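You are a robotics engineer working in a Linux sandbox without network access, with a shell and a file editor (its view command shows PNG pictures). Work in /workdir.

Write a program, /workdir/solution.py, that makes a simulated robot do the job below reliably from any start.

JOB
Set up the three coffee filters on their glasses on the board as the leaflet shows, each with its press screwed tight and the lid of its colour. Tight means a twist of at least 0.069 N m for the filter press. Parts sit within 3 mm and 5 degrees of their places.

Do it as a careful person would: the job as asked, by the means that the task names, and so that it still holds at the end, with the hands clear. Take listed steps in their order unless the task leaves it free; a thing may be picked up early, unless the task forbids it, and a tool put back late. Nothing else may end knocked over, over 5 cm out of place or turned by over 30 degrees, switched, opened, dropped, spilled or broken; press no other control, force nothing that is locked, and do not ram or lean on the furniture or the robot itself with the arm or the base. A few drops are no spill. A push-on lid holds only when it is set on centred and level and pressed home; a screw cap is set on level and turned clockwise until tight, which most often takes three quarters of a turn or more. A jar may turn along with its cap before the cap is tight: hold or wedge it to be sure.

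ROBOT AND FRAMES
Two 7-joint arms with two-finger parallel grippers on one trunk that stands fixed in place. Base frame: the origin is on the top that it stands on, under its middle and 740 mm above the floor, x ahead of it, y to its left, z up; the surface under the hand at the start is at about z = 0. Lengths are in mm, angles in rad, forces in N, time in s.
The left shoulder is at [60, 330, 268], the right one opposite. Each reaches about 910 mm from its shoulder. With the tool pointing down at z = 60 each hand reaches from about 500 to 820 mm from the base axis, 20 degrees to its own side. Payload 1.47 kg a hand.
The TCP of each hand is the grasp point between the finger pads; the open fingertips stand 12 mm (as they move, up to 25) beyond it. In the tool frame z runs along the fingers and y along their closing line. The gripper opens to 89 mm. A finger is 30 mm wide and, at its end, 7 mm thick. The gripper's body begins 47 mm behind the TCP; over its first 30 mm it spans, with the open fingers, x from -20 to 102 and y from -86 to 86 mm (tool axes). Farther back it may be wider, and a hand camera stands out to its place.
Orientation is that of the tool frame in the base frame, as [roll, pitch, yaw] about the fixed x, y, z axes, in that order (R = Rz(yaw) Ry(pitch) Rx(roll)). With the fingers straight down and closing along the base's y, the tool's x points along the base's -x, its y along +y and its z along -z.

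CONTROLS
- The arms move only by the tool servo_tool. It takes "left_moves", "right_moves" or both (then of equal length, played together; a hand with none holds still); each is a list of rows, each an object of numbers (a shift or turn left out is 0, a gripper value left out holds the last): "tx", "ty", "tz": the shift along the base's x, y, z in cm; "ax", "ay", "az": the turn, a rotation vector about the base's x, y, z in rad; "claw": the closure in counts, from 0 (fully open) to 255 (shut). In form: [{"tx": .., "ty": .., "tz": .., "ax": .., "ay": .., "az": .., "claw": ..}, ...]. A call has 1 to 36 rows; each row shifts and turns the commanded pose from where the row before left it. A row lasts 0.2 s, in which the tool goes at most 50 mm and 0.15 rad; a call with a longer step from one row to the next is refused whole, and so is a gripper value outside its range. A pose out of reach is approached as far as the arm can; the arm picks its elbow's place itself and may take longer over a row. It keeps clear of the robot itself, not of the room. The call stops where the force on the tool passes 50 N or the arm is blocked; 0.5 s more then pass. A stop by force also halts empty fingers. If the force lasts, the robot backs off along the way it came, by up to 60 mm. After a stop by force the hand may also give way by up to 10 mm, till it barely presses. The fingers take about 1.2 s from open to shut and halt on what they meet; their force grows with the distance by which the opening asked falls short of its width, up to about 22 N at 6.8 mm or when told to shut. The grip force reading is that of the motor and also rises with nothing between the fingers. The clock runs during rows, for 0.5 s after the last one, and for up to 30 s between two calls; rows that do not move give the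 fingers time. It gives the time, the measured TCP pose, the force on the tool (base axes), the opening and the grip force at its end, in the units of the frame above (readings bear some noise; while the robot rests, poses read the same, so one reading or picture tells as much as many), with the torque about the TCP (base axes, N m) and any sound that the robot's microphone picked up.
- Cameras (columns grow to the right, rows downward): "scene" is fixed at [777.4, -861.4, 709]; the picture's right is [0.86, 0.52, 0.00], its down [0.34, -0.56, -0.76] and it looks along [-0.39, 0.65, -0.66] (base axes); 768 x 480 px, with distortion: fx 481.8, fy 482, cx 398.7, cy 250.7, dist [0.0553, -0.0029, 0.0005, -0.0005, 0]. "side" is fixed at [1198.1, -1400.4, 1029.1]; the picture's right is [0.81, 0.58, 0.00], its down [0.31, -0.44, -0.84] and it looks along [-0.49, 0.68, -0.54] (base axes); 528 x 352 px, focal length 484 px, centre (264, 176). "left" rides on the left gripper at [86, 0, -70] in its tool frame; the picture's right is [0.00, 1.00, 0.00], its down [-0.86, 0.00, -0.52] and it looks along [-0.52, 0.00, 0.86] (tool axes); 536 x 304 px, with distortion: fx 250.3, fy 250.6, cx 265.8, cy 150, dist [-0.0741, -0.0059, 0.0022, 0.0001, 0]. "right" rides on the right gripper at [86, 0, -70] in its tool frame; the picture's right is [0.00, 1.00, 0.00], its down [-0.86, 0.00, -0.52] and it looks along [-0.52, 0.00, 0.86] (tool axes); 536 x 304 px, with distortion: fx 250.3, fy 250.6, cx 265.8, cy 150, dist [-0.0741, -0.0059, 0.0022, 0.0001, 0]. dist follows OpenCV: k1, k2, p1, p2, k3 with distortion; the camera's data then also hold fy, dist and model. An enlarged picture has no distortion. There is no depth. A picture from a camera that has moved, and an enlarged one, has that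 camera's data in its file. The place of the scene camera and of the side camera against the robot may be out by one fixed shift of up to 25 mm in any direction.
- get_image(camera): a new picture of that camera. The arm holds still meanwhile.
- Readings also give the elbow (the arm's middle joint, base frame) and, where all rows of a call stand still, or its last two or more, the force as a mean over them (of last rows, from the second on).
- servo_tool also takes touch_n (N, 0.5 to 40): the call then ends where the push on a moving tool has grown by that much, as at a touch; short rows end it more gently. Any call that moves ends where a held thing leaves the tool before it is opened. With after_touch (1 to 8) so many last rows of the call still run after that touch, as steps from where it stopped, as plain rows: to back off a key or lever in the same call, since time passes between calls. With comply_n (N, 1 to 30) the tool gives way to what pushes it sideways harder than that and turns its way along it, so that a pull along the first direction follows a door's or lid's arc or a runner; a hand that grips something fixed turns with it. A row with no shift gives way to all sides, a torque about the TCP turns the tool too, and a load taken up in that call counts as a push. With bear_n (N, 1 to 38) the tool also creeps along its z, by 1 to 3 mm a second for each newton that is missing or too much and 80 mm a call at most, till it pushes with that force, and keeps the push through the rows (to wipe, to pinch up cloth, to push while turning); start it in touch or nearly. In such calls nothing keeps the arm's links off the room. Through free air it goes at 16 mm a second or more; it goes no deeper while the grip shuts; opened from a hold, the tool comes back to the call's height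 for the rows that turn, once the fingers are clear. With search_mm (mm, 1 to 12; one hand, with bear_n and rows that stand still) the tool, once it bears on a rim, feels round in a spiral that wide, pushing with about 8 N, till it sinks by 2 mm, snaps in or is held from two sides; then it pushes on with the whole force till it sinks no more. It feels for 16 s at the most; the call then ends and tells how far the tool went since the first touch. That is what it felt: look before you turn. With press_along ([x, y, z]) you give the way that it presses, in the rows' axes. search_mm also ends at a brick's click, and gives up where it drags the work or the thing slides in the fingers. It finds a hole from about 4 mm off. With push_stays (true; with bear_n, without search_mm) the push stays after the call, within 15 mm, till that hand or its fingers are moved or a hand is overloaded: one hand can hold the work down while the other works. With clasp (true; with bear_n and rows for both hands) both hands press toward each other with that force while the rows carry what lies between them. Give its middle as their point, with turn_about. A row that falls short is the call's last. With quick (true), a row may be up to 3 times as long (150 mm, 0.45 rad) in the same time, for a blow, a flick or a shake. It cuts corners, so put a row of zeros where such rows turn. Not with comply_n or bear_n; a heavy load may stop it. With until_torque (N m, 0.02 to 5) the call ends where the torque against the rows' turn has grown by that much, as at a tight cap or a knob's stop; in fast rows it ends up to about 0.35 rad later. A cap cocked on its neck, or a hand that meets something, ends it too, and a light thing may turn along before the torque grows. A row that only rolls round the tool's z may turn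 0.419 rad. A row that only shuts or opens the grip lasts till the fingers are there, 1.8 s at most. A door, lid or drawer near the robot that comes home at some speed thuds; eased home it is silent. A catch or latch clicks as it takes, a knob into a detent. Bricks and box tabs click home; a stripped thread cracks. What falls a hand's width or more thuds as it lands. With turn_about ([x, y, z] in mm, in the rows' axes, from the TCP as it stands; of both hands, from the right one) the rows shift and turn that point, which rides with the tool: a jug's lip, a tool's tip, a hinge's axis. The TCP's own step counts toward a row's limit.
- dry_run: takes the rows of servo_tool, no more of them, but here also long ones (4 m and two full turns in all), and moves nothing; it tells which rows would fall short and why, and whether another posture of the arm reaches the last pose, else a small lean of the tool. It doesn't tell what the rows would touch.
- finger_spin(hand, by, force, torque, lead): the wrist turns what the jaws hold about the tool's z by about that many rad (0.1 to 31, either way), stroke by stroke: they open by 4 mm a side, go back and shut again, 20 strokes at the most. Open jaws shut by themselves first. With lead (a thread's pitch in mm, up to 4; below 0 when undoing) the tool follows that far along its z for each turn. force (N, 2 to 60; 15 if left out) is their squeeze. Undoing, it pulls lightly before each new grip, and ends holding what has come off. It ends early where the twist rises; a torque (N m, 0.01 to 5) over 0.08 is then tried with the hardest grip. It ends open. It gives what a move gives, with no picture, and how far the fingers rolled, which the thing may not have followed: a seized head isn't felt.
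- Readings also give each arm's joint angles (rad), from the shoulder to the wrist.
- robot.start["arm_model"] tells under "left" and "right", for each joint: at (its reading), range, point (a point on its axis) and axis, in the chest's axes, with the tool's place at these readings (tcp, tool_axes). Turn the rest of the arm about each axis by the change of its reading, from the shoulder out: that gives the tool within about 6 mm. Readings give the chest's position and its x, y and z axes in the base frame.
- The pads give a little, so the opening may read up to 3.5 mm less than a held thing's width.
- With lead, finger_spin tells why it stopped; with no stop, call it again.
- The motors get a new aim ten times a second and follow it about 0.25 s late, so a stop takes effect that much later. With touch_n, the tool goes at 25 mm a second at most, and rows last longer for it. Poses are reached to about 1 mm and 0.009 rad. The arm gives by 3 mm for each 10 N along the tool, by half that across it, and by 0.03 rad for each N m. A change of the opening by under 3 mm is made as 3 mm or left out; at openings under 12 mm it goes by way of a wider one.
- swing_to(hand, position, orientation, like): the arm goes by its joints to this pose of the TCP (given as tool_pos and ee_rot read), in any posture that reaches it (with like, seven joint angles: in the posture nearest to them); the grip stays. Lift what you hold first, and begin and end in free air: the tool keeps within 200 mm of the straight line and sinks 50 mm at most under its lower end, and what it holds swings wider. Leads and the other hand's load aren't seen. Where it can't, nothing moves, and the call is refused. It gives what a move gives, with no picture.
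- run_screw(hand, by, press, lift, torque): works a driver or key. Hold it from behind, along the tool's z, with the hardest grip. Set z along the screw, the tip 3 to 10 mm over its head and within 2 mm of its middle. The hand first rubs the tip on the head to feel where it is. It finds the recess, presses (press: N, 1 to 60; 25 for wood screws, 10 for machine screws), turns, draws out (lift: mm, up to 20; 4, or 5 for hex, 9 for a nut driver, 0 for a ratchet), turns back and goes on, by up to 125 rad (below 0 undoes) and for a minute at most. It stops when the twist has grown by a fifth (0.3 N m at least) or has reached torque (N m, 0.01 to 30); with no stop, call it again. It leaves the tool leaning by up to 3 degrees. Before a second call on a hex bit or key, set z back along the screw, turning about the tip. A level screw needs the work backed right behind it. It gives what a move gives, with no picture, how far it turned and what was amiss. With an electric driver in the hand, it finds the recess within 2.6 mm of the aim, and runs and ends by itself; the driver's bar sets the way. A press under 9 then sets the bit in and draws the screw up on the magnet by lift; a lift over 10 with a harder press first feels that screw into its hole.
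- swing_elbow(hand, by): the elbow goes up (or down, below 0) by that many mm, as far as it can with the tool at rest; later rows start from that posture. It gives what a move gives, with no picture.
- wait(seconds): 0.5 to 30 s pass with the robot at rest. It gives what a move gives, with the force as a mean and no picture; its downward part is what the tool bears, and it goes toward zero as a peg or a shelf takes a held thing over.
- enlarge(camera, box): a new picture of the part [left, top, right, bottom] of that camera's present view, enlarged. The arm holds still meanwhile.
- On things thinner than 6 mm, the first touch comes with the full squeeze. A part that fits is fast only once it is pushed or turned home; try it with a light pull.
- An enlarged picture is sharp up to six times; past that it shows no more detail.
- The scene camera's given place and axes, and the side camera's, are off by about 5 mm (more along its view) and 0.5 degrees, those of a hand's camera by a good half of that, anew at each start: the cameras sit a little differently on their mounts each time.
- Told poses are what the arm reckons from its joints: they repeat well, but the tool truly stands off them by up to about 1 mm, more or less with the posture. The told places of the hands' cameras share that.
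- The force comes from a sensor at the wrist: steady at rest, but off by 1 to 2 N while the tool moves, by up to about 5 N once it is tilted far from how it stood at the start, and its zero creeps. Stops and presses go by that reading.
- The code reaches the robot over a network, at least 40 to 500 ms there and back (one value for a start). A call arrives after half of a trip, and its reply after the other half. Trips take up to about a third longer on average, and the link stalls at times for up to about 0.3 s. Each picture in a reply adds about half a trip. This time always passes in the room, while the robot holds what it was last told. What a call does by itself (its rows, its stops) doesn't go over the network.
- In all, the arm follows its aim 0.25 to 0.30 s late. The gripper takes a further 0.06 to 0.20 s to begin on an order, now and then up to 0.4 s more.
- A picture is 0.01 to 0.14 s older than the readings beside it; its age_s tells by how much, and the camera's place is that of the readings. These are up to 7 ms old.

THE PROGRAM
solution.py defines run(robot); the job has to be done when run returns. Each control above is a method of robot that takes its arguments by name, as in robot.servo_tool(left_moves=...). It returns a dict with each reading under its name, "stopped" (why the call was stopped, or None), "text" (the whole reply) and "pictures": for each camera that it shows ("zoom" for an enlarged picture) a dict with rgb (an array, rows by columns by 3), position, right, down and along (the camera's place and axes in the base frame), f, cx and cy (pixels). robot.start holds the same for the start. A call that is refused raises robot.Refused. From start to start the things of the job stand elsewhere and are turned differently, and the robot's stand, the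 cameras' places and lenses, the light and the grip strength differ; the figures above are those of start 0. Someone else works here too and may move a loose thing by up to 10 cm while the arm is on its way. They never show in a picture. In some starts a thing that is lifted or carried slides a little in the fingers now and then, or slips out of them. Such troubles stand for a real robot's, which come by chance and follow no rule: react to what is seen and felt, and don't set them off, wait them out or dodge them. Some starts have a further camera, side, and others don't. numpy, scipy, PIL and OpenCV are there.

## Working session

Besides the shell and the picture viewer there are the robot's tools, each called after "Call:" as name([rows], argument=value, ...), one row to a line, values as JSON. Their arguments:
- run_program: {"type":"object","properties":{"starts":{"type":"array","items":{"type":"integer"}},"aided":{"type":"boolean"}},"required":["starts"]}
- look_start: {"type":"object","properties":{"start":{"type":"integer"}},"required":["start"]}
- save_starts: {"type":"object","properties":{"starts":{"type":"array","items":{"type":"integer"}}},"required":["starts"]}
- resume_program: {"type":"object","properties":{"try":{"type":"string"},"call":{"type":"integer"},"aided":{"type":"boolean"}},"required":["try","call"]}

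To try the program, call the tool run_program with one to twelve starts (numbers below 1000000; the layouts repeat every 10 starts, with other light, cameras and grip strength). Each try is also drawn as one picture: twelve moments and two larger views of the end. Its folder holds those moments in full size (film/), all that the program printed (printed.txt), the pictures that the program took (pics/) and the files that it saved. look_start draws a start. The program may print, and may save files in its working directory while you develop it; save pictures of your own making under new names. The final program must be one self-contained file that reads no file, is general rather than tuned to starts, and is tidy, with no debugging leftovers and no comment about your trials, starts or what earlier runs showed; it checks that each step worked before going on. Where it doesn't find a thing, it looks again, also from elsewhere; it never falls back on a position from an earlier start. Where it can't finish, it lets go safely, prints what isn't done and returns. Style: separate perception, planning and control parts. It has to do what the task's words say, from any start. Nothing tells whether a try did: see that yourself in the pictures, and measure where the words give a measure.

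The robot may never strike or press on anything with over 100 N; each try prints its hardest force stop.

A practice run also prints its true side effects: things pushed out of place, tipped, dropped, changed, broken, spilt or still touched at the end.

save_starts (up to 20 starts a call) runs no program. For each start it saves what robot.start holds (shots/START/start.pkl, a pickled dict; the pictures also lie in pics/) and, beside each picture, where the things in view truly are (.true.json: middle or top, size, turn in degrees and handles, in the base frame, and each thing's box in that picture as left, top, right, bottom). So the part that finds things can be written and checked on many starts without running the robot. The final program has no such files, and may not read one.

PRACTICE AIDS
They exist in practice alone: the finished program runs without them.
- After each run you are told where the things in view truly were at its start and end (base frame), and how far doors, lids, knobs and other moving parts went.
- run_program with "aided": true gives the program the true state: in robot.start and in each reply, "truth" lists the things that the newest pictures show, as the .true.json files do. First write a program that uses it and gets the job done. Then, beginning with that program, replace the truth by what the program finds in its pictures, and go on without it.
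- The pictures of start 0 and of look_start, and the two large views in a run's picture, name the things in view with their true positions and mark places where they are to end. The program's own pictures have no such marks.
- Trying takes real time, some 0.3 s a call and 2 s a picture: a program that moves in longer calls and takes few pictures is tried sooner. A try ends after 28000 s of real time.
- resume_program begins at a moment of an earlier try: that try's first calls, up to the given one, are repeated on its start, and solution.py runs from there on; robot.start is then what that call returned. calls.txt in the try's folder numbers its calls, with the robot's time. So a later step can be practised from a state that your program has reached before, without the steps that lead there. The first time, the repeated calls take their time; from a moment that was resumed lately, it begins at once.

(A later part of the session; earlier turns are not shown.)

View /workdir/tmp/lying.png

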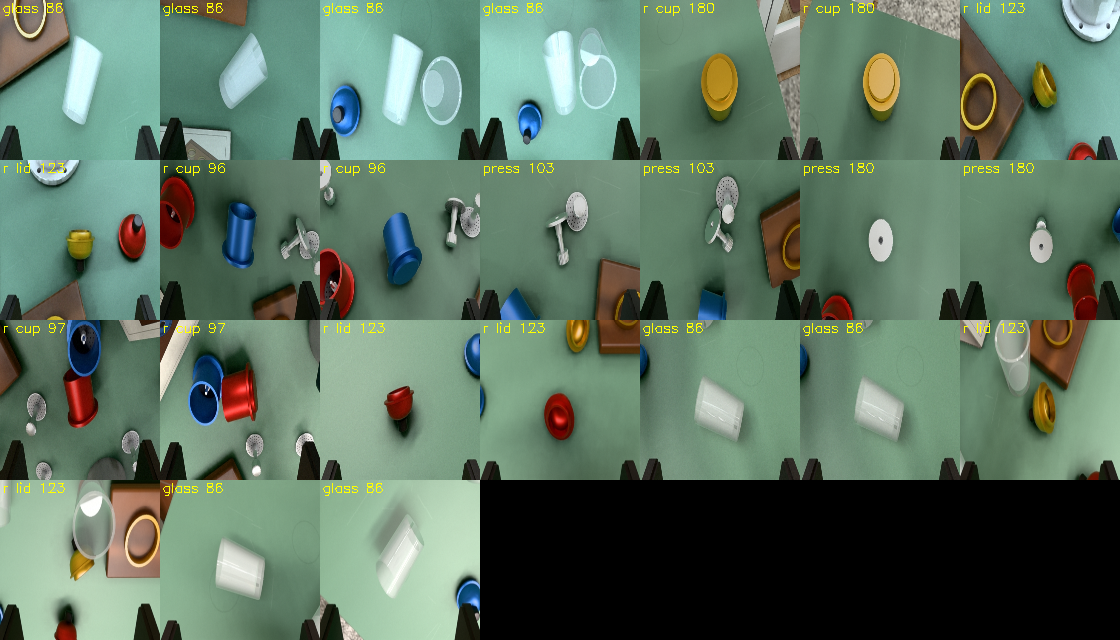

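```bash
cd /workdir && wc -l src/*.py && cat src/10_head.py src/20_shapes.py src/30_view.py
```

```text
   58 src/10_head.py
   88 src/20_shapes.py
  130 src/30_view.py
  185 src/34_find.py
  113 src/37_fit.py
  316 src/40_kin.py
  349 src/50_plan.py
  168 src/60_hand.py
  232 src/70_cell.py
  252 src/80_job.py
 1891 total
"""Sets up three coffee filters on their glasses on the serving board.

The file has four parts: the shapes of the things, perception (pictures to places),
planning (places to postures and routes) and control (postures to robot calls).
The job at the end ties them together. Lengths are in mm, angles in rad.
"""
import heapq
from collections import Counter
from dataclasses import dataclass, field, replace
from functools import cached_property, lru_cache, partial

import cv2
import numpy as np
from scipy import ndimage
from scipy.optimize import least_squares, linear_sum_assignment
from scipy.spatial.distance import cdist
from scipy.spatial.transform import Rotation

HANDS = ("left", "right")
UP = np.array([0.0, 0.0, 1.0])
FLAT = np.array([1.0, 1.0, 0.0])


def turn(rotvec):
    return Rotation.from_rotvec(rotvec).as_matrix()


def turn_between(start, end):
    """The rotation vector, in base axes, that takes one orientation to another."""
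    return Rotation.from_matrix(end @ np.swapaxes(start, -1, -2)).as_rotvec()


def unit(v):
    v = np.asarray(v, float)
    return v / np.linalg.norm(v, axis=-1, keepdims=True)


def heading(yaw):
    return np.stack([np.cos(yaw), np.sin(yaw), np.zeros_like(yaw, dtype=float)], -1)


def wrap(angle):
    return (angle + np.pi) % (2 * np.pi) - np.pi


def frame_along(axis):
    """Axes, as columns, whose third one is this one."""
    first = unit(np.cross([0.0, 1.0, 0.0] if abs(axis[1]) < 0.9 else [1.0, 0.0, 0.0], axis))
    return np.column_stack([first, np.cross(axis, first), axis])


def tool_axes(yaw, tilt):
    """Fingers down, camera toward yaw; tilt leans the fingertips toward the camera's side."""
    yaw, tilt = np.broadcast_arrays(np.asarray(yaw, float), np.asarray(tilt, float))
    ahead, c, s = heading(yaw), np.cos(tilt)[..., None], np.sin(tilt)[..., None]
    return np.stack([c * ahead + s * UP, np.cross(ahead, UP), s * ahead - c * UP], -1)


# ======================================================================================
# The things of the job
# ======================================================================================

@dataclass(frozen=True)
class Shape:
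    """A round thing. Pairs are (radius, height over its foot)."""
    name: str
    outline: tuple              # its outer side, from the foot up
    rims: tuple                 # the circles that show as edges
    hull: tuple                 # upright cylinders that cover it
    seat: float = 0.0           # the height of its foot once it is in place
    width: float = 0.0          # between the pads
    lowest_grip: float = 0.0    # how far down the pads may reach
    grip_depth: float = 0.0     # from the fingertips back to where its axis crosses the pads

    @property
    def height(self):
        return self.outline[-1][1]

    @property
    def radius(self):
        return max(r for r, _ in self.outline)

    def radius_at(self, z):
        radii, heights = np.array(self.outline, float).T
        return np.interp(z, heights + 1e-3 * np.arange(len(radii)), radii, 0, 0)


RING = Shape("ring", ((29, 0), (29, 8)), ((29, 0), (29, 8), (25, 8)), ((29, 8),), 20)
GLASS = Shape("glass", ((22, 0), (27, 75)), ((22, 0), (19.5, 10), (27, 75), (24.5, 75)), ((27, 75),),
              20, 53, 43, 14)
CUP = Shape("cup", ((20.5, 0), (22, 1.5), (22, 6), (30, 6), (30, 9), (24.2, 9), (24.2, 54)),
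            ((30, 6), (30, 9), (24.2, 9), (24.2, 54), (21.5, 54)), ((30, 9), (24.5, 54)), 89, 48, 24, 14)
PRESS = Shape("press", ((20, 0), (20, 3), (5.2, 3), (5.2, 17), (4, 17), (4, 35), (9.5, 35), (9.5, 46)),
              ((20, 0), (20, 3), (9.5, 35), (9.5, 46)), ((20, 3), (9.5, 46)), 114, 19, 35, 5)
LID = Shape("lid", ((18, 0), (20.2, 2), (20.2, 6), (26, 6), (26, 8), (23.3, 9), (22.9, 15), (21.2, 20),
                    (17.3, 25), (8, 28.5), (8, 41)),
            ((26, 6), (26, 8), (23.3, 9), (8, 28.5), (8, 40)), ((26, 28), (8, 41)), 137, 16, 31, 5)
STEPS = (GLASS, CUP, PRESS, LID)
COLOURS = ("red", "gold", "blue")

BOARD_HALF = np.array([150.0, 50.0])
RING_SPACING = 95.0
LEAFLET_WIDTH, LEAFLET_SLANT, LEAFLET_LEAN, LEAFLET_DEPTH = 420.0, 297.0, 0.483, 193.0


@dataclass(eq=False)
class Thing:
    shape: Shape
    colour: str
    foot: np.ndarray
    axis: np.ndarray = field(default_factory=lambda: UP)

    def at(self, height):
        return self.foot + np.multiply.outer(height, self.axis)

    @property
    def middle(self):
        return self.at(self.shape.height / 2)

    @property
    def top(self):
        return self.at(self.shape.height)

    def __str__(self):
        return f"{self.colour} {self.shape.name}" if self.colour in COLOURS else self.shape.name


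@dataclass
class Leaflet:
    """foot is the middle of its lower edge, yaw the way that its lines run."""
    foot: np.ndarray
    yaw: float

    @property
    def back(self):
        return heading(self.yaw + np.pi / 2)

    @property
    def normal(self):
        return np.sin(LEAFLET_LEAN) * UP - np.cos(LEAFLET_LEAN) * self.back

    def at(self, right, up):
        slant = np.sin(LEAFLET_LEAN) * self.back + np.cos(LEAFLET_LEAN) * UP
        return self.foot + np.multiply.outer(right, heading(self.yaw)) + np.multiply.outer(up, slant)


# ======================================================================================
# Perception: pictures and their colours
# ======================================================================================

class View:
    """A picture with the camera that took it.

    mount_error is the shift and turn, in the camera's axes, by which its told place is wrong;
    all views of one camera share it, so that a calibration mends the earlier ones too.
    """
    COARSE = 6

    def __init__(self, picture, mount_error=np.zeros(6)):
        self.rgb = np.ascontiguousarray(picture["rgb"][..., :3])
        self.told_position = np.array(picture["position"], float)
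        self.told_axes = Rotation.from_matrix([picture["right"], picture["down"], picture["along"]]).as_matrix()
        self.mount_error = mount_error
        self.focal = np.array([picture["f"], picture.get("fy", picture["f"])], float)
        self.centre = np.array([picture["cx"], picture["cy"]], float)
        self.lens = np.array(picture.get("dist", np.zeros(5)), float)
        self.size = np.array(self.rgb.shape[1::-1])
        self.depth = np.full(self.size[::-1] // self.COARSE + 2, 1e4, np.float32)

    @property
    def position(self):
        return self.told_position + self.mount_error[:3] @ self.told_axes

    @property
    def axes(self):
        """right, down and along, as rows."""
        return turn(self.mount_error[3:]) @ self.told_axes

    def project(self, points):
        return self.pixels((points - self.position) @ self.axes.T)

    def pixels(self, local):
        """Where points given in the camera's own axes show."""
        depth = np.maximum(local[..., 2], 1e-3)
        x, y = local[..., 0] / depth, local[..., 1] / depth
        r2 = np.minimum(x * x + y * y, 2.5)
        k1, k2, p1, p2, k3 = self.lens
        gain = 1 + r2 * (k1 + r2 * (k2 + r2 * k3))
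        bent = np.stack([x * gain + 2 * p1 * x * y + p2 * (r2 + 2 * x * x),
                         y * gain + 2 * p2 * x * y + p1 * (r2 + 2 * y * y)], -1)
        return np.clip(bent * self.focal + self.centre, -1e4, 1e4)

    def shows(self, pixels, border=0):
        return np.all((pixels >= border) & (pixels <= self.size - 1 - border), -1)

    def pixels_per_mm(self, points):
        return self.focal[0] / np.maximum((points - self.position) @ self.axes[2], 20.0)

    def shade(self, bodies):
        """Notes how far each ray gets before one of these bodies blocks the view."""
        pixels = np.indices(self.depth.shape)[::-1].reshape(2, -1).T * float(self.COARSE)
        flat = cv2.undistortPoints(((pixels - self.centre) / self.focal)[:, None], np.eye(3), self.lens)[:, 0]
        rays = unit(np.column_stack([flat, np.ones(len(flat))])) @ self.axes
        depth, reach, going = self.depth.reshape(-1), np.full(len(rays), 30.0), np.arange(len(rays))
        while len(going):
            free = distance_to(bodies, self.position + reach[going, None] * rays[going]) - 0.012 * reach[going]
            depth[going[free < 0]] = reach[going[free < 0]]
            reach[going] += np.maximum(free, 2 + 0.02 * reach[going])
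            going = going[reach[going] < np.minimum(depth[going], 1500)]

    def sees(self, points, pixels=None):
        pixels = self.project(points) if pixels is None else pixels
        depth = sample(self.depth, pixels / self.COARSE, cv2.INTER_NEAREST)
        return self.shows(pixels) & (np.sum((points - self.position) ** 2, -1) < depth ** 2)

    def read(self, paint, points):
        """How much these points look like a kind of surface; NaN where they are not in sight."""
        pixels = self.project(points)
        return np.where(self.sees(points, pixels), sample(self.paint[paint], pixels), np.nan)

    @cached_property
    def light(self):
        return np.log(cv2.GaussianBlur(self.rgb.astype(np.float32), (0, 0), 0.6) + 10)

    @cached_property
    def paint(self):
        """For each kind of surface, how much each pixel looks like it (0 to 1).

        Tints are taken against the green of the table, which cancels the camera's colour cast.
        """
        level = self.light[..., 1]
        warm, cool = self.light[..., 0] - level, self.light[..., 2] - level
        green = (warm < -0.15) & (warm > -0.6) & (cool < -0.04) & (cool > -0.45) & (level > 4)
        table = [np.median(c[green]) for c in (warm, cool, level)] if green.mean() > 0.04 else [-0.27, -0.17, 4.95]
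        warm, cool, level = warm - table[0], cool - table[1], level - table[2]
        pale = 0.85 * warm + 0.53 * cool
        tinted = ramp(np.abs(0.53 * warm - 0.85 * cool), 0.12, 0.2)
        return {
            "table": (1 - ramp(pale, 0.07, 0.13)) * (1 - tinted) * ramp(pale, -0.6, -0.5) * ramp(level, -1.3, -1.0),
            "pale": ramp(pale, -0.15, 0.35) * (1 - ramp(pale, 0.55, 0.65)) * (1 - tinted) * ramp(level, -0.9, -0.6),
            "paper": ramp(pale, 0.15, 0.22) * (1 - ramp(warm, 0.5, 0.6)) * ramp(level, -0.5, -0.2),
            "red": ramp(warm, 0.85, 1.1) * ramp(cool, -1.1, -0.9),
            "gold": ramp(-cool, 0.6, 0.9) * ramp(warm, 0.1, 0.25) * (1 - ramp(warm, 0.8, 0.95)),
            "blue": ramp(cool, 0.35, 0.5) * (1 - ramp(warm, -0.1, 0.1)),
            "wood": ramp(warm, 0.4, 0.5) * (1 - ramp(warm, 1.0, 1.15)) * (1 - ramp(cool, 0.1, 0.2))
            * (1 - ramp(level, -0.1, 0.1))}


def ramp(value, low, high):
    return np.clip((value - low) / (high - low), 0, 1).astype(np.float32)


def sample(image, pixels, method=cv2.INTER_LINEAR):
    flat = pixels.reshape(-1, 2).astype(np.float32)
    padded = np.resize(flat, (len(flat) // 1000 + 1, 1000, 2))
    values = cv2.remap(image, padded, None, method, borderValue=(np.nan,) * 4)
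    return values.reshape(-1, *image.shape[2:])[:len(flat)].reshape(pixels.shape[:-1] + image.shape[2:])


def ground_grid(step, reach=1100):
    x, y = np.meshgrid(np.arange(-reach / 2, reach, step), np.arange(-reach, reach, step), indexing="ij")
    return np.stack([x, y, np.zeros_like(x)], -1).astype(float)


def table_outline(views):
    """The corners of the convex patch of table that these views show."""
    ground = ground_grid(10)
    seen = np.any([view.read("table", ground) > 0.5 for view in views], 0)
    seen = ndimage.binary_opening(seen, np.ones((5, 5)))
    if not seen.any():
        return np.zeros((0, 3))
    patches = ndimage.label(ndimage.binary_dilation(seen, iterations=12))[0]
    points = ground[seen & (patches == np.argmax(np.bincount(patches[seen])))]
    return points[cv2.convexHull(points[:, :2].astype(np.float32), returnPoints=False).ravel()]
```

```bash
cd /workdir && cat src/34_find.py src/37_fit.py
```

```text
# ======================================================================================
# Perception: finding the leaflet, the board and the parts by their colours
# ======================================================================================

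def seen_mean(values):
    """The mean over the last axis of the values in sight, and which share of them is."""
    seen = np.isfinite(values)
    return np.where(seen, values, 0).sum(-1) / np.maximum(seen.sum(-1), 1), seen.mean(-1)


def lattice(*axes):
    return np.stack(np.meshgrid(*axes, indexing="ij"), -1).reshape(-1, len(axes)).astype(float)


def climb(score, start, steps, rounds):
    """Follows a score uphill on ever finer lattices: the best arguments and their score."""
    offsets = lattice(*[(0, -1, 1)] * len(start)) * steps
    for _ in range(rounds):
        for _ in range(6):
            scores = score(start + offsets)
            start = start + offsets[np.argmax(scores)]
            if np.argmax(scores) == 0:
                break
        offsets = offsets / 2
    return start, scores.max()


def placed(poses, points):
    """Points given in a thing's own axes, for each (x, y, yaw) of that thing."""
    x, y, yaw = poses.T[..., None]
    c, s = np.cos(yaw), np.sin(yaw)
    return np.stack([x + c * points[:, 0] - s * points[:, 1], y + s * points[:, 0] + c * points[:, 1],
                     points[:, 2] + 0 * x], -1)


class Pattern:
    """A rigid thing on the table, as two sets of points that must each show their paint."""

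    def __init__(self, first, second, anchor):
        self.patches, self.anchor = (first, second), np.array([anchor], float)

    def score(self, views, poses, stride=1):
        total, weight = 0, 0.3
        for view in views:
            (a, a_seen), (b, b_seen) = (seen_mean(view.read(paint, placed(poses, points[::stride])))
                                        for paint, points in self.patches)
            total, weight = total + a * b * a_seen * b_seen, weight + a_seen * b_seen
        return total / weight

    def find(self, views):
        """The best (x, y, yaw) and its score. The anchor is a point with the first paint."""
        ground = ground_grid(12).reshape(-1, 3)
        votes, _ = seen_mean(np.stack([view.read(self.patches[0][0], ground + self.anchor * UP) for view in views], -1))
        spots = ground[np.argsort(-votes)[:min(2500, max(1, np.sum(votes > 0.3)))]]
        poses = lattice(np.zeros(1), np.zeros(1), np.arange(48) * np.pi / 24)
        poses[:, :2] = -placed(poses, self.anchor)[:, 0, :2]
        poses = (spots[:, None] + poses).reshape(-1, 3)
        poses = poses[np.argsort(-self.score(views, poses, 7))[:3000]]
        return self.refine(views, poses[np.argmax(self.score(views, poses))])

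    def refine(self, views, pose):
        return climb(lambda poses: self.score(views, poses), pose, np.array([8, 8, 0.05]), 4)


def leaflet_pattern():
    """The three dark boards printed on the leaflet, and the blank paper about them."""
    dark = np.vstack([lattice(np.linspace(60, 189, 10), (51, 89)), lattice((61, 103, 146, 188), (62, 78)),
                      np.linspace((-186, 202), (-120, 183), 8), np.linspace((-80, 58), (20, 27), 8)])
    blank = np.vstack([lattice(np.linspace(62, 190, 7), (25, 39, 101, 115)), lattice((48, 204), (52, 70, 88)),
                       np.linspace((-176, 220), (-116, 204), 5), np.linspace((-192, 184), (-132, 163), 5),
                       np.linspace((-88, 42), (-10, 15), 5), lattice((70, 130, 190), (288,))])
    flat = Leaflet(np.zeros(3), 0.0)
    return Pattern(("wood", flat.at(*dark.T)), ("paper", flat.at(*blank.T)), flat.at(103, 70))


def board_pattern():
    """The board's top and the table about it."""
    inside = np.vstack([lattice(np.linspace(-145, 145, 13), (-45, 45), (20,)),
                        lattice((-145, -135, -45, 45, 135, 145), (-22, 0, 22), (20,))])
    outside = np.vstack([lattice(np.linspace(-145, 145, 13), (-62, 62), (10,)),
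                         lattice((-163, 163), np.linspace(-45, 45, 9), (10,))])
    return Pattern(("wood", inside), ("table", outside), (45, 0, 20))


LEAFLET_PATTERN, BOARD_PATTERN = leaflet_pattern(), board_pattern()
PANEL = np.array([[81.0, 70.0], [124.5, 70.0], [168.0, 70.0]])


def read_colours(view, leaflet):
    """The colours of the three filters in the leaflet's view from above, left to right; or None."""
    spots = PANEL[:, None] + 8 * heading(np.arange(12) * np.pi / 6)[:, :2]
    points = leaflet.at(spots[..., 0], spots[..., 1])
    shares = np.array([np.nan_to_num(view.read(colour, points)).mean(-1) for colour in COLOURS])
    rows, columns = linear_sum_assignment(-shares.T)
    return [COLOURS[i] for i in columns] if shares[columns, rows].min() > 0.25 else None


@lru_cache(None)
def silhouettes(shape):
    """Offsets from the middle that lie inside and just outside the outline, for every 10 degrees of view."""
    inside, outside = [], []
    for angle in np.radians(np.arange(0, 181, 10)):
        mask = np.zeros((161, 161), np.uint8)
        for z in np.arange(0.25, shape.height, 0.5):
            radius = shape.radius_at(z)
            cv2.ellipse(mask, (80, round(80 + (z - shape.height / 2) * np.sin(angle))),
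                        (round(radius), round(radius * abs(np.cos(angle)))), 0, 0, 360, 1, -1)
        beyond = ndimage.distance_transform_edt(mask == 0) - ndimage.distance_transform_edt(mask)
        for points, chosen in ((inside, beyond < -2.5), (outside, (beyond > 4) & (beyond < 9))):
            offsets = np.argwhere(chosen)[:, ::-1] - 80.0
            points.append(offsets[(np.arange(40) * 0.618034 % 1 * len(offsets)).astype(int)])
    return np.array(inside), np.array(outside)


def likeness(view, shape, colour, middles, axis=UP):
    """How well a part at each of these places explains the picture (up to 1), and how well it is seen."""
    rays = unit(view.position - middles)
    across = unit(np.cross(axis, rays) + 1e-6)
    plane = np.stack([across, np.cross(rays, across)], -2)
    which = np.round(np.degrees(np.arccos(np.clip(np.sum(rays * axis, -1), -1, 1))) / 10).astype(int)
    inside, outside = (view.read(colour, middles[:, None] + offsets[which] @ plane) for offsets in silhouettes(shape))
    behind = np.sort(outside, -1)[np.arange(len(outside)), np.isfinite(outside).sum(-1) // 2, None]
    (covered, seen), (spilled, seen_about) = (seen_mean(ramp(v - behind, 0.04, 0.16)) for v in (inside, outside))
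    return covered - spilled, ramp(seen, 0.5, 0.9) * ramp(seen_about, 0.3, 0.7)


KINDS = [(GLASS, "pale"), (PRESS, "pale")] + [(shape, colour) for shape in (CUP, LID) for colour in COLOURS]


class Chart:
    """Gathers from views, for each spot of the table, the evidence that a part stands there."""
    STEP = 4

    def __init__(self, table):
        low, high = table.min(0), table.max(0)
        x, y = np.meshgrid(*(np.arange(low[i], high[i], self.STEP) for i in (0, 1)), indexing="ij")
        self.ground = np.stack([x, y, 0 * x], -1)
        self.on_table = within(table, self.ground, 15)
        self.evidence = {kind: np.zeros(x.shape) for kind in KINDS}
        self.looks = {kind: np.zeros(x.shape) for kind in KINDS}

    def add(self, view):
        for shape, colour in KINDS:
            middles = self.ground + shape.height / 2 * UP
            core = view.read(colour, middles)
            seen = ndimage.uniform_filter(np.isfinite(core).astype(float), 9)
            sharp = ramp(view.pixels_per_mm(middles) * unit(view.position - middles)[..., 2], 0.15, 0.4)
            weight, score = ramp(seen, 0.7, 1) * sharp, np.zeros(core.shape)
            darkest = ndimage.minimum_filter(ndimage.uniform_filter(np.nan_to_num(core, nan=1), 3), 25)
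            likely = (ndimage.uniform_filter(np.nan_to_num(core), 7) - darkest > 0.09) & self.on_table & (weight > 0)
            if likely.any():
                score[likely], share = likeness(view, shape, colour, middles[likely])
                weight[likely] *= share
            self.evidence[shape, colour] += weight * np.maximum(score, 0)
            self.looks[shape, colour] += weight

    def looks_at(self, points):
        """How many good looks these points of the table have had."""
        cells = (points - self.ground[0, 0])[..., 1::-1] / self.STEP
        return np.nan_to_num(sample(np.minimum.reduce(list(self.looks.values())), cells))

    def parts(self, least=0.3):
        """The parts that the evidence points to, the surest first, each with its score and its count of looks."""
        found = []
        for kind in KINDS:
            score = self.evidence[kind] / (self.looks[kind] + 0.25)
            peaks = (score > least) & (score == ndimage.maximum_filter(score, 9))
            found += [(Thing(*kind, self.ground[i]), score[i], self.looks[kind][i]) for i in zip(*np.nonzero(peaks))]
        kept = []
        for entry in sorted(found, key=lambda entry: -entry[1] - 0.2 * (entry[0].shape is GLASS and entry[1] > 0.5)):
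            if not any(overlap(entry[0], thing) for thing, _, _ in kept):
                kept.append(entry)
        return kept


def overlap(one, another):
    return np.linalg.norm((one.middle - another.middle)[:2]) < 0.8 * (one.shape.radius + another.shape.radius)


def within(corners, points, margin):
    """Which points lie at least so far inside a convex outline."""
    outward = heading(np.arange(72) * np.pi / 36)
    return np.all(points @ outward.T < (corners @ outward.T).max(0) - margin, -1)


# ======================================================================================
# Perception: measuring a thing by its edges
# ======================================================================================

def edges(view, thing):
    """Points on those rims and sides of a thing that the camera faces, with their directions."""
    shape, frame = thing.shape, frame_along(thing.axis)
    eye = (view.position - thing.foot) @ frame
    points, directions = [], []
    for radius, z in shape.rims:
        angles = np.linspace(0, 2 * np.pi, int(2.5 * radius), endpoint=False)
        points.append(radius * heading(angles) + z * UP)
        directions.append(heading(angles + np.pi / 2))
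    for (low_radius, low), (high_radius, high) in zip(shape.outline, shape.outline[1:]):
        if high - low < 3:
            continue
        z, slope = np.arange(low + 1, high, 2.5), (high_radius - low_radius) / (high - low)
        radius = low_radius + slope * (z - low)
        cosine = (radius + slope * (eye[2] - z)) / (np.hypot(*eye[:2]) + 1e-6)
        z, radius, cosine = (x[np.abs(cosine) < 1] for x in (z, radius, cosine))
        for sign in (-1, 1):
            outward = heading(np.arctan2(eye[1], eye[0]) + sign * np.arccos(cosine))
            points.append(radius[:, None] * outward + z[:, None] * UP)
            directions.append(slope * outward + UP)
    points, directions = np.vstack(points), np.vstack(directions)
    if shape is not GLASS:
        way = points[:, None] + np.arange(1.5, 80, 1.0)[:, None] * unit(eye - points)[:, None]
        facing = np.all(np.hypot(way[..., 0], way[..., 1]) > shape.radius_at(way[..., 2]) - 0.4, 1)
        points, directions = points[facing], directions[facing]
    return thing.foot + points @ frame.T, directions @ frame.T


def edge_field(view, blur):
    """Per pixel, a vector at twice the angle of the edge there, of length near 1 on a clear edge."""
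    smooth = cv2.GaussianBlur(view.light, (0, 0), blur)
    gx, gy = (cv2.Sobel(smooth, cv2.CV_32F, *order, scale=blur / 8) for order in ((1, 0), (0, 1)))
    doubled = np.stack([(gy * gy - gx * gx).sum(-1), -2 * (gx * gy).sum(-1)], -1)
    strength = np.sqrt(np.linalg.norm(doubled, axis=-1)) + 1e-6
    nearby = ndimage.maximum_filter(strength, int(4 * blur) | 1)
    return (doubled / (strength * (nearby + 0.02))[..., None]).astype(np.float32)


def fit(view, thing, shifts, tilts=(), pivot=None):
    """Moves a thing till its edges lie on the picture's: the moved thing and the match (0 to 1).

    shifts holds (direction, range in mm) and tilts (axis through the pivot, range in rad).
    """
    pivot = thing.middle if pivot is None else pivot
    moves = np.array([[*d, 0, 0, 0] for d, _ in shifts] + [[0, 0, 0, *(0.025 * a)] for a, _ in tilts], float)
    ranges = np.array([r for _, r in shifts] + [r / 0.025 for _, r in tilts])
    match = 0.0
    for blur, coarse in ((0.7, True), (0.35, False), (0.35, False)):
        points, directions = edges(view, thing)
        seen = view.sees(points)
        if seen.sum() < min(0.3 * len(seen), 30):
            return thing, 0.0
        points, directions = points[seen], directions[seen]
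        pixels = view.project(points)
        along = unit(view.project(points + 0.1 * directions) - pixels)
        expected = np.column_stack([along[:, 0] ** 2 - along[:, 1] ** 2, 2 * along[:, 0] * along[:, 1]])
        motion = np.array([view.project(points + move[:3] + np.cross(move[3:], points - pivot)) - pixels
                           for move in moves])
        field = edge_field(view, max(0.8, blur * view.pixels_per_mm(thing.middle)))

        def score(amounts):
            found = np.nan_to_num(sample(field, pixels + np.tensordot(amounts, motion, 1)))
            return np.mean(np.sum(found * expected, -1), -1)

        start = np.zeros(len(moves))
        if coarse:
            trials = lattice(*(np.arange(-int(r), int(r) + 1) for r in ranges))
            start = trials[np.argmax(score(trials))]
        amounts, match = climb(score, start, 0.5, 1 if coarse else 4)
        shift, rotation = amounts @ moves[:, :3], turn(amounts @ moves[:, 3:])
        thing = replace(thing, foot=pivot + shift + rotation @ (thing.foot - pivot), axis=rotation @ thing.axis)
    return thing, match


GOOD_MATCH = 0.25


def measure(view, thing, reach):
    """A thing found again within so many mm at its known height, or None."""
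    found, match = fit(view, thing, [((1, 0, 0), reach), ((0, 1, 0), reach)])
    return found if match > GOOD_MATCH else None


def calibrate(views, rings):
    """Sets the mount error that these views share so that all agree on the rings; returns the rings.

    The priors are the stated errors of a hand's camera. Returns None if too few rings are seen.
    """
    error = views[0].mount_error
    prior = np.array([3.0, 3.0, 3.0, 0.005, 0.005, 0.005])
    for reach in (12, 3):
        sightings = [(view, i, view.project(found.top)) for view in views for i, ring in enumerate(rings)
                     if (found := measure(view, ring, reach))]
        if len(sightings) < 8 or len({i for _, i, _ in sightings}) < len(rings):
            return None

        def misses(unknowns):
            error[:] = unknowns[:6] * prior
            tops = np.column_stack([unknowns[6:].reshape(-1, 2), [ring.top[2] for ring in rings]])
            off = [(view.project(tops[i]) - pixel) / view.pixels_per_mm(tops[i]) for view, i, pixel in sightings]
            return np.concatenate([*off, 0.25 * unknowns[:6]])

        start = np.concatenate([error / prior, *(ring.foot[:2] for ring in rings)])
        solution = least_squares(misses, start, loss="soft_l1", f_scale=0.7).x
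        misses(solution)
        rings = [replace(ring, foot=np.append(xy, RING.seat)) for ring, xy in zip(rings, solution[6:].reshape(-1, 2))]
    return rings
```

```bash
cd /workdir && cat src/40_kin.py
```

```text
# ======================================================================================
# Planning: kinematics, obstacles, routes
# ======================================================================================

FULL_GAP = 88.9
BASE_RADIUS, BASE_TOP = 64.0, 335.0
JOINT_WEIGHTS = np.array([1.5, 1.5, 1, 1, 0.7, 0.7, 0.6])
CAMERA_IN_TOOL = np.array([86.2, 0.0, -69.5])
CAMERA_AXES = np.array([[0.0, 1.0, 0.0], [-0.856, 0.0, -0.517], [-0.517, 0.0, 0.856]])


def tool_pose_of(view):
    """Where the tool was when its camera took this view."""
    axes = view.told_axes.T @ CAMERA_AXES
    return view.told_position - axes @ CAMERA_IN_TOOL, axes


def fingertip_reach(gap):
    """How far the fingertips stand beyond the TCP at this opening."""
    return np.sqrt(55.0 ** 2 - (gap / 2 - 9.0) ** 2) - 29.9


def hand_spheres(gap):
    """Spheres (x, y, z, radius) that cover the hand, in the tool frame."""
    tip, half = fingertip_reach(gap), gap / 2
    spheres = [(0, 0, -175, 46), (86, 0, -70, 22), (66, 0, -98, 15), (46, 0, -124, 15), (-42, 0, -104, 26)]
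    for side in (-1, 1):
        for x in (-11, 0, 11):
            spheres += [(x, side * (half + 3.5), tip - 5, 5), (x, side * (half + 4), tip - 15, 6),
                        (x, side * (half + 6), tip - 27, 7)]
        spheres += [(0, side * (half + 12), tip - 42, 15), (0, side * (half + 26), tip - 60, 16),
                    (0, side * (half / 2 + 31), tip / 2 - 76, 16), (0, side * 18, -68, 22),
                    (0, side * 26, -100, 40), (0, side * 16, -132, 42)]
    return np.array(spheres, float)


class Arm:
    """Batched kinematics of one arm, from the model that the robot gives."""

    def __init__(self, model, chest):
        self.lower, self.upper = np.array(model["range"], float).T
        self.points = np.array(model["point"], float) + chest
        self.axes = unit(model["axis"])
        self.tcp = np.array(model["tcp"], float) + chest
        self.tool = Rotation.from_matrix(np.array(model["tool_axes"], float).T).as_matrix()
        self.points, self.axes, self.tcp, self.tool = (
            x[0] for x in self._chain(-np.array([model["at"]], float)))
        self.shoulder = self.points[0]
        self.sense = np.sign(self.axes[0, 2])

    def _chain(self, q):
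        rot, shift = np.broadcast_to(np.eye(3), (len(q), 3, 3)), np.zeros((len(q), 3))
        points, axes = [], []
        for point, axis, angle in zip(self.points, self.axes, q.T):
            points.append(rot @ point + shift)
            axes.append(rot @ axis)
            cross = np.cross(np.eye(3), axis)
            rot = rot @ (np.eye(3) + np.sin(angle)[:, None, None] * cross
                         + (1 - np.cos(angle))[:, None, None] * (cross @ cross))
            shift = points[-1] - rot @ point
        return np.stack(points, 1), np.stack(axes, 1), rot @ self.tcp + shift, rot @ self.tool

    def pose(self, q):
        _, _, position, axes = self._chain(np.atleast_2d(q))
        return (position, axes) if np.ndim(q) == 2 else (position[0], axes[0])

    def jacobian(self, q):
        """Tool speed by joint speed, in metres and rad, with the tool's pose."""
        points, axes, position, tool = self._chain(q)
        columns = np.concatenate([np.cross(axes, position[:, None] - points) / 1000, axes], 2)
        return columns.transpose(0, 2, 1), position, tool

    def follow(self, q, position, axes, steps=4, weights=np.ones(7)):
        """The least joint motion to these poses, as the servo makes it, and whether it gets there."""
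        for _ in range(steps):
            jac, at, tool = self.jacobian(q)
            miss = np.concatenate([(position - at) / 1000, turn_between(tool, axes)], 1)
            weighted = (jac * weights).transpose(0, 2, 1)
            damping = (1e-6 + 0.02 * np.sum(miss ** 2, 1))[:, None, None] * np.eye(6)
            step = (weighted @ np.linalg.solve(jac @ weighted + damping, miss[..., None]))[..., 0]
            q = q + step / np.maximum(1, np.abs(step).max(1, keepdims=True) / 0.4)
        at, tool = self.pose(q)
        there = (np.linalg.norm(position - at, axis=1) < 1) & (np.linalg.norm(turn_between(tool, axes), axis=1) < 0.01)
        return q, there

    def solve(self, position, axes, swivel=0.0):
        """Elbow-up postures for these poses; swivel is the upper arm's twist."""
        position, axes = np.atleast_2d(position), np.reshape(axes, (-1, 3, 3))
        flange = position - 247 * axes[:, :, 2] - self.shoulder
        bearing = np.arctan2(flange[:, 1], flange[:, 0])
        ahead = heading(bearing)
        lean = np.arctan2(np.sum(axes[:, :, 2] * ahead, 1), -axes[:, 2, 2])
        out = np.hypot(flange[:, 0], flange[:, 1]) - 76 * np.cos(lean)
        up = flange[:, 2] - 76 * np.sin(lean)
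        upper, fore = 297.7, 351.2
        span = np.clip(np.hypot(out, up), 140, 645)
        bend = np.arccos((span ** 2 - upper ** 2 - fore ** 2) / (2 * upper * fore))
        q = np.zeros((len(position), 7))
        q[:, 2] = swivel
        q[:, 0] = self.sense * bearing - 0.8 * q[:, 2]
        q[:, 1] = np.arctan2(out, up) - np.arctan2(fore * np.sin(bend), upper + fore * np.cos(bend)) - 0.177
        q[:, 3] = bend + 0.4
        q[:, 5] = np.pi - lean - q[:, 1] - q[:, 3]
        side = np.cross(ahead, UP)
        q[:, 6] = self.sense * np.arctan2(np.sum(axes[:, :, 1] * ahead, 1), np.sum(axes[:, :, 1] * side, 1)) * -1
        q, _ = self.follow(q, position, axes, 8, np.array([1, 1, 0.01, 1, 1, 1, 1]))
        q, there = self.follow(q, position, axes, 6)
        q[:, 6] = wrap(q[:, 6])
        return q, there & self.within_limits(q)

    def raised(self, first, last):
        """Postures with the hand high and pointing down, for these angles of the first and last joint."""
        reach, height = np.array([[270, 400], [270, 480], [350, 330], [350, 460], [470, 400]], float).T
        position = self.shoulder * FLAT + np.column_stack([reach, 0 * reach, height])
        plain, found = self.solve(position, tool_axes(0 * reach, 0))
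        q = np.repeat(plain[found][None], len(first), 0)
        q[..., 0], q[..., 6] = first[:, None], np.reshape(last, (-1, 1))
        return q.reshape(-1, 7)

    def within_limits(self, q):
        inside = np.all((q > self.lower + 0.1) & (q < self.upper - 0.1), -1)
        return inside & (q[..., 3] > 0.62)

    def agility(self, q):
        """The smallest singular value of the Jacobian: near zero the servo cannot follow."""
        return np.linalg.svd(self.jacobian(q)[0], compute_uv=False)[:, -1]

    def spheres(self, q, tool_spheres):
        """Centres and radii of the links' spheres, and those of the hand's."""
        points, _, position, axes = self._chain(q)
        shoulder, upper, elbow, wrist, flange = (points[:, i] for i in (1, 2, 3, 5, 6))
        links = [(shoulder + (upper - shoulder) * 0.3, 80), (shoulder + (upper - shoulder) * 0.65, 65),
                 (elbow, 85), (elbow + (wrist - elbow) * 0.25, 90), (elbow + (wrist - elbow) * 0.5, 70),
                 (elbow + (wrist - elbow) * 0.75, 70), (wrist, 75), (flange - 85 * axes[:, :, 2], 58),
                 (flange - 35 * axes[:, :, 2], 50)]
        hand = position[:, None] + tool_spheres[:, :3] @ axes.transpose(0, 2, 1)
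        return ((np.stack([c for c, _ in links], 1), np.array([r for _, r in links], float)),
                (hand, tool_spheres[:, 3]))

    def bulk(self, q):
        """Centres and radii of a few spheres that cover the whole arm."""
        links, hand = self.spheres(q, np.array([[15.0, 0, -25, 95], [15, 0, -95, 100]]))
        return np.concatenate([links[0], hand[0]], 1), np.concatenate([links[1], hand[1]])


def _outside(*excess):
    """Signed distance to a body, given how far a point is beyond each of its pairs of faces."""
    return np.sqrt(sum(np.maximum(e, 0) ** 2 for e in excess)) + np.minimum(np.maximum.reduce(excess), 0)


def upright_cylinder(centre, radius, top):
    return lambda p: _outside(np.hypot(p[..., 0] - centre[0], p[..., 1] - centre[1]) - radius, p[..., 2] - top)


def box(centre, yaw, half):
    axes = turn(UP * yaw)
    return lambda p: _outside(*np.moveaxis(np.abs((p - centre) @ axes) - half, -1, 0))


def capsule(start, end, radius):
    start, along = np.array(start, float), np.array(end, float) - start

    def distance(p):
        share = np.clip((p - start) @ along / (along @ along + 1e-9), 0, 1)
        return np.linalg.norm(p - start - share[..., None] * along, axis=-1) - radius
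    return distance


def half_space(point, normal):
    return lambda p: (p - point) @ normal


def intersection(*bodies):
    return lambda p: np.maximum.reduce([body(p) for body in bodies])


def widened(body, margin):
    return lambda p: body(p) - margin


def balls(centres, radii):
    def distance(p):
        squared = np.sum(p ** 2, -1)[..., None] - 2 * p @ centres.T + np.sum(centres ** 2, -1)
        return (np.sqrt(np.maximum(squared, 0)) - radii).min(-1)
    return distance


def distance_to(bodies, points):
    return np.minimum.reduce([body(points) for body in bodies])


MAST = [upright_cylinder((0, 0), 51, 44), upright_cylinder((0, 0), 40, 90),
        box(np.array([-26.0, 0, 91]), 0.0, np.array([96, 28, 13])),
        capsule((-3, 0, 100), (-165, 0, 710), 22), capsule((-165, 0, 750), (-130, 0, 860), 70)]


class Space:
    """What one arm, with what its hand holds, has to keep clear of."""

    def __init__(self, arm, bodies, gap=FULL_GAP, load=None):
        self.arm, self.bodies = arm, bodies
        self.tool = hand_spheres(gap) if load is None else np.vstack([hand_spheres(gap), load])
        self.own_base = upright_cylinder(arm.shoulder, BASE_RADIUS + 14, BASE_TOP)

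    def clearance(self, q):
        """The least distance of the hand to anything; the links count as 10 mm thicker."""
        (links, link_radii), (hand, hand_radii) = self.arm.spheres(q, self.tool)
        centres, radii = np.concatenate([links, hand], 1), np.concatenate([link_radii + 10, hand_radii])
        nearest = (distance_to(self.bodies, centres[:, 1:]) - radii[1:]).min(1)
        own = (self.own_base(centres[:, 6:]) - radii[6:]).min(1)
        folded = np.linalg.norm(centres[:, 6:, None] - links[:, None, :2], axis=-1) - radii[6:, None] - 55
        return np.minimum.reduce([nearest, own, folded.min((1, 2))])

    def slide(self, q, shift, spacing=15.0):
        """Moves the tool in a straight line as the servo would: end postures and least clearance."""
        position, axes = self.arm.pose(q)
        count = int(np.ceil(np.linalg.norm(shift, axis=-1).max() / spacing))
        least = self.clearance(q)
        for share in np.arange(1, count + 1) / max(count, 1):
            q, there = self.arm.follow(q, position + share * shift, axes, 2)
            least = np.where(there & self.arm.within_limits(q), np.minimum(least, self.clearance(q)), -99.0)
        return q, least

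    def route(self, start, goal):
        """Postures that lead from start to goal on straight joint paths, or None."""
        ends = np.array([start, goal])
        return self._over_stones(ends, self._test(ends, 25.0)) or self._through_trees(ends, self._test(ends, 14.0))

    def _test(self, ends, margin):
        """Tells which postures keep this margin; near the ends, which may be tight, less will do."""
        end_room = np.minimum(self.clearance(ends) - 2, margin)
        end_places = self.arm.pose(ends)[0]

        def free(q):
            away = np.linalg.norm(self.arm.pose(q)[0][:, None] - end_places, axis=-1)
            return self.clearance(q) >= np.minimum((end_room + 0.15 * away).min(1), margin)
        return free

    def _passable(self, start, goal, free):
        """The robot swings only where the tool keeps near the straight line."""
        path = np.linspace(start, goal, int(np.abs(goal - start).max() / 0.03) + 3)
        places = self.arm.pose(path)[0]
        chord = capsule(places[0], places[-1], 0)(places).max()
        sag = min(places[0, 2], places[-1, 2]) - places[:, 2].min()
        return chord < 170 and sag < 35 and free(path).all()

    def _over_stones(self, ends, free):
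        """The shortest way through a few plain postures."""
        if self._passable(*ends, free):
            return [ends[1]]
        stones = self._stepping_stones(*ends)
        nodes = np.vstack([ends, stones[free(stones)]])
        cost = cdist(nodes * JOINT_WEIGHTS, nodes * JOINT_WEIGHTS) + 0.4
        queue, done = [(0.0, 0.0, [0])], set()
        for _ in range(1500):
            if not queue:
                break
            _, spent, path = heapq.heappop(queue)
            if path[-1] in done or (len(path) > 1 and not self._passable(nodes[path[-2]], nodes[path[-1]], free)):
                continue
            if path[-1] == 1:
                return list(nodes[path[1:]])
            done.add(path[-1])
            for i in set(range(len(nodes))) - done:
                so_far = spent + cost[path[-1], i]
                heapq.heappush(queue, (so_far + (cost[i, 1] if i != 1 else 0), so_far, path + [i]))
        return None

    def _through_trees(self, ends, free):
        """For tight corners: random trees grow from both ends till they meet."""
        random = np.random.default_rng(0)
        low, high = ends.min(0) - 0.9, ends.max(0) + 0.9
        nodes, parents, tree = ends, np.array([-1, -1]), np.array([0, 1])
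        for turn_number in range(400):
            own, others = np.nonzero(tree == turn_number % 2)[0], np.nonzero(tree != turn_number % 2)[0]
            aims = random.choice(others[-40:], 12)
            targets = np.vstack([nodes[aims], random.uniform(low, high, (24, 7))])
            nearest = own[cdist(targets * JOINT_WEIGHTS, nodes[own] * JOINT_WEIGHTS).argmin(1)]
            steps = targets - nodes[nearest]
            lengths = np.abs(steps).max(1, keepdims=True)
            paths = nodes[nearest, None] + np.linspace(0.1, 1, 10)[:, None] * (steps / np.maximum(lengths / 0.35, 1))[:, None]
            able = free(paths.reshape(-1, 7)).reshape(-1, 10) & self.arm.within_limits(paths)
            reached = np.cumprod(able, 1).sum(1)
            for i in np.nonzero((reached[:12] == 10) & (lengths[:12, 0] <= 0.35))[0]:
                branches = [[nearest[i]], [aims[i]]]
                for branch in branches:
                    while parents[branch[-1]] >= 0:
                        branch.append(parents[branch[-1]])
                first, second = sorted(branches, key=lambda branch: branch[-1])
                return self._shortened(nodes[first[::-1] + second], free)
            grown = np.nonzero(reached > 2)[0]
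            nodes = np.vstack([nodes, paths[grown, reached[grown] - 1]])
            parents, tree = np.append(parents, nearest[grown]), np.append(tree, tree[nearest[grown]])
        return None

    def _shortened(self, path, free):
        way, here = [], 0
        while here < len(path) - 1:
            here = next((i for i in range(len(path) - 1, here, -1) if self._passable(path[here], path[i], free)), here + 1)
            way.append(path[here])
        return way

    def _stepping_stones(self, start, goal):
        """Postures over and beside the way from start to goal."""
        between = np.linspace(start, goal, 5)
        position, axes = self.arm.pose(between)
        outward = unit((position - self.arm.shoulder) * FLAT)
        stones = [between[1:-1], self.arm.raised(between[:, 0], between[:, 6])]
        for lift in (0, 50, 110, 190, 290):
            for out in (0, -90, 90):
                q, there = self.arm.follow(between, position + lift * UP + out * outward, axes, 12)
                if lift or out:
                    stones.append(q[there & self.arm.within_limits(q)])
        return np.vstack(stones)
```

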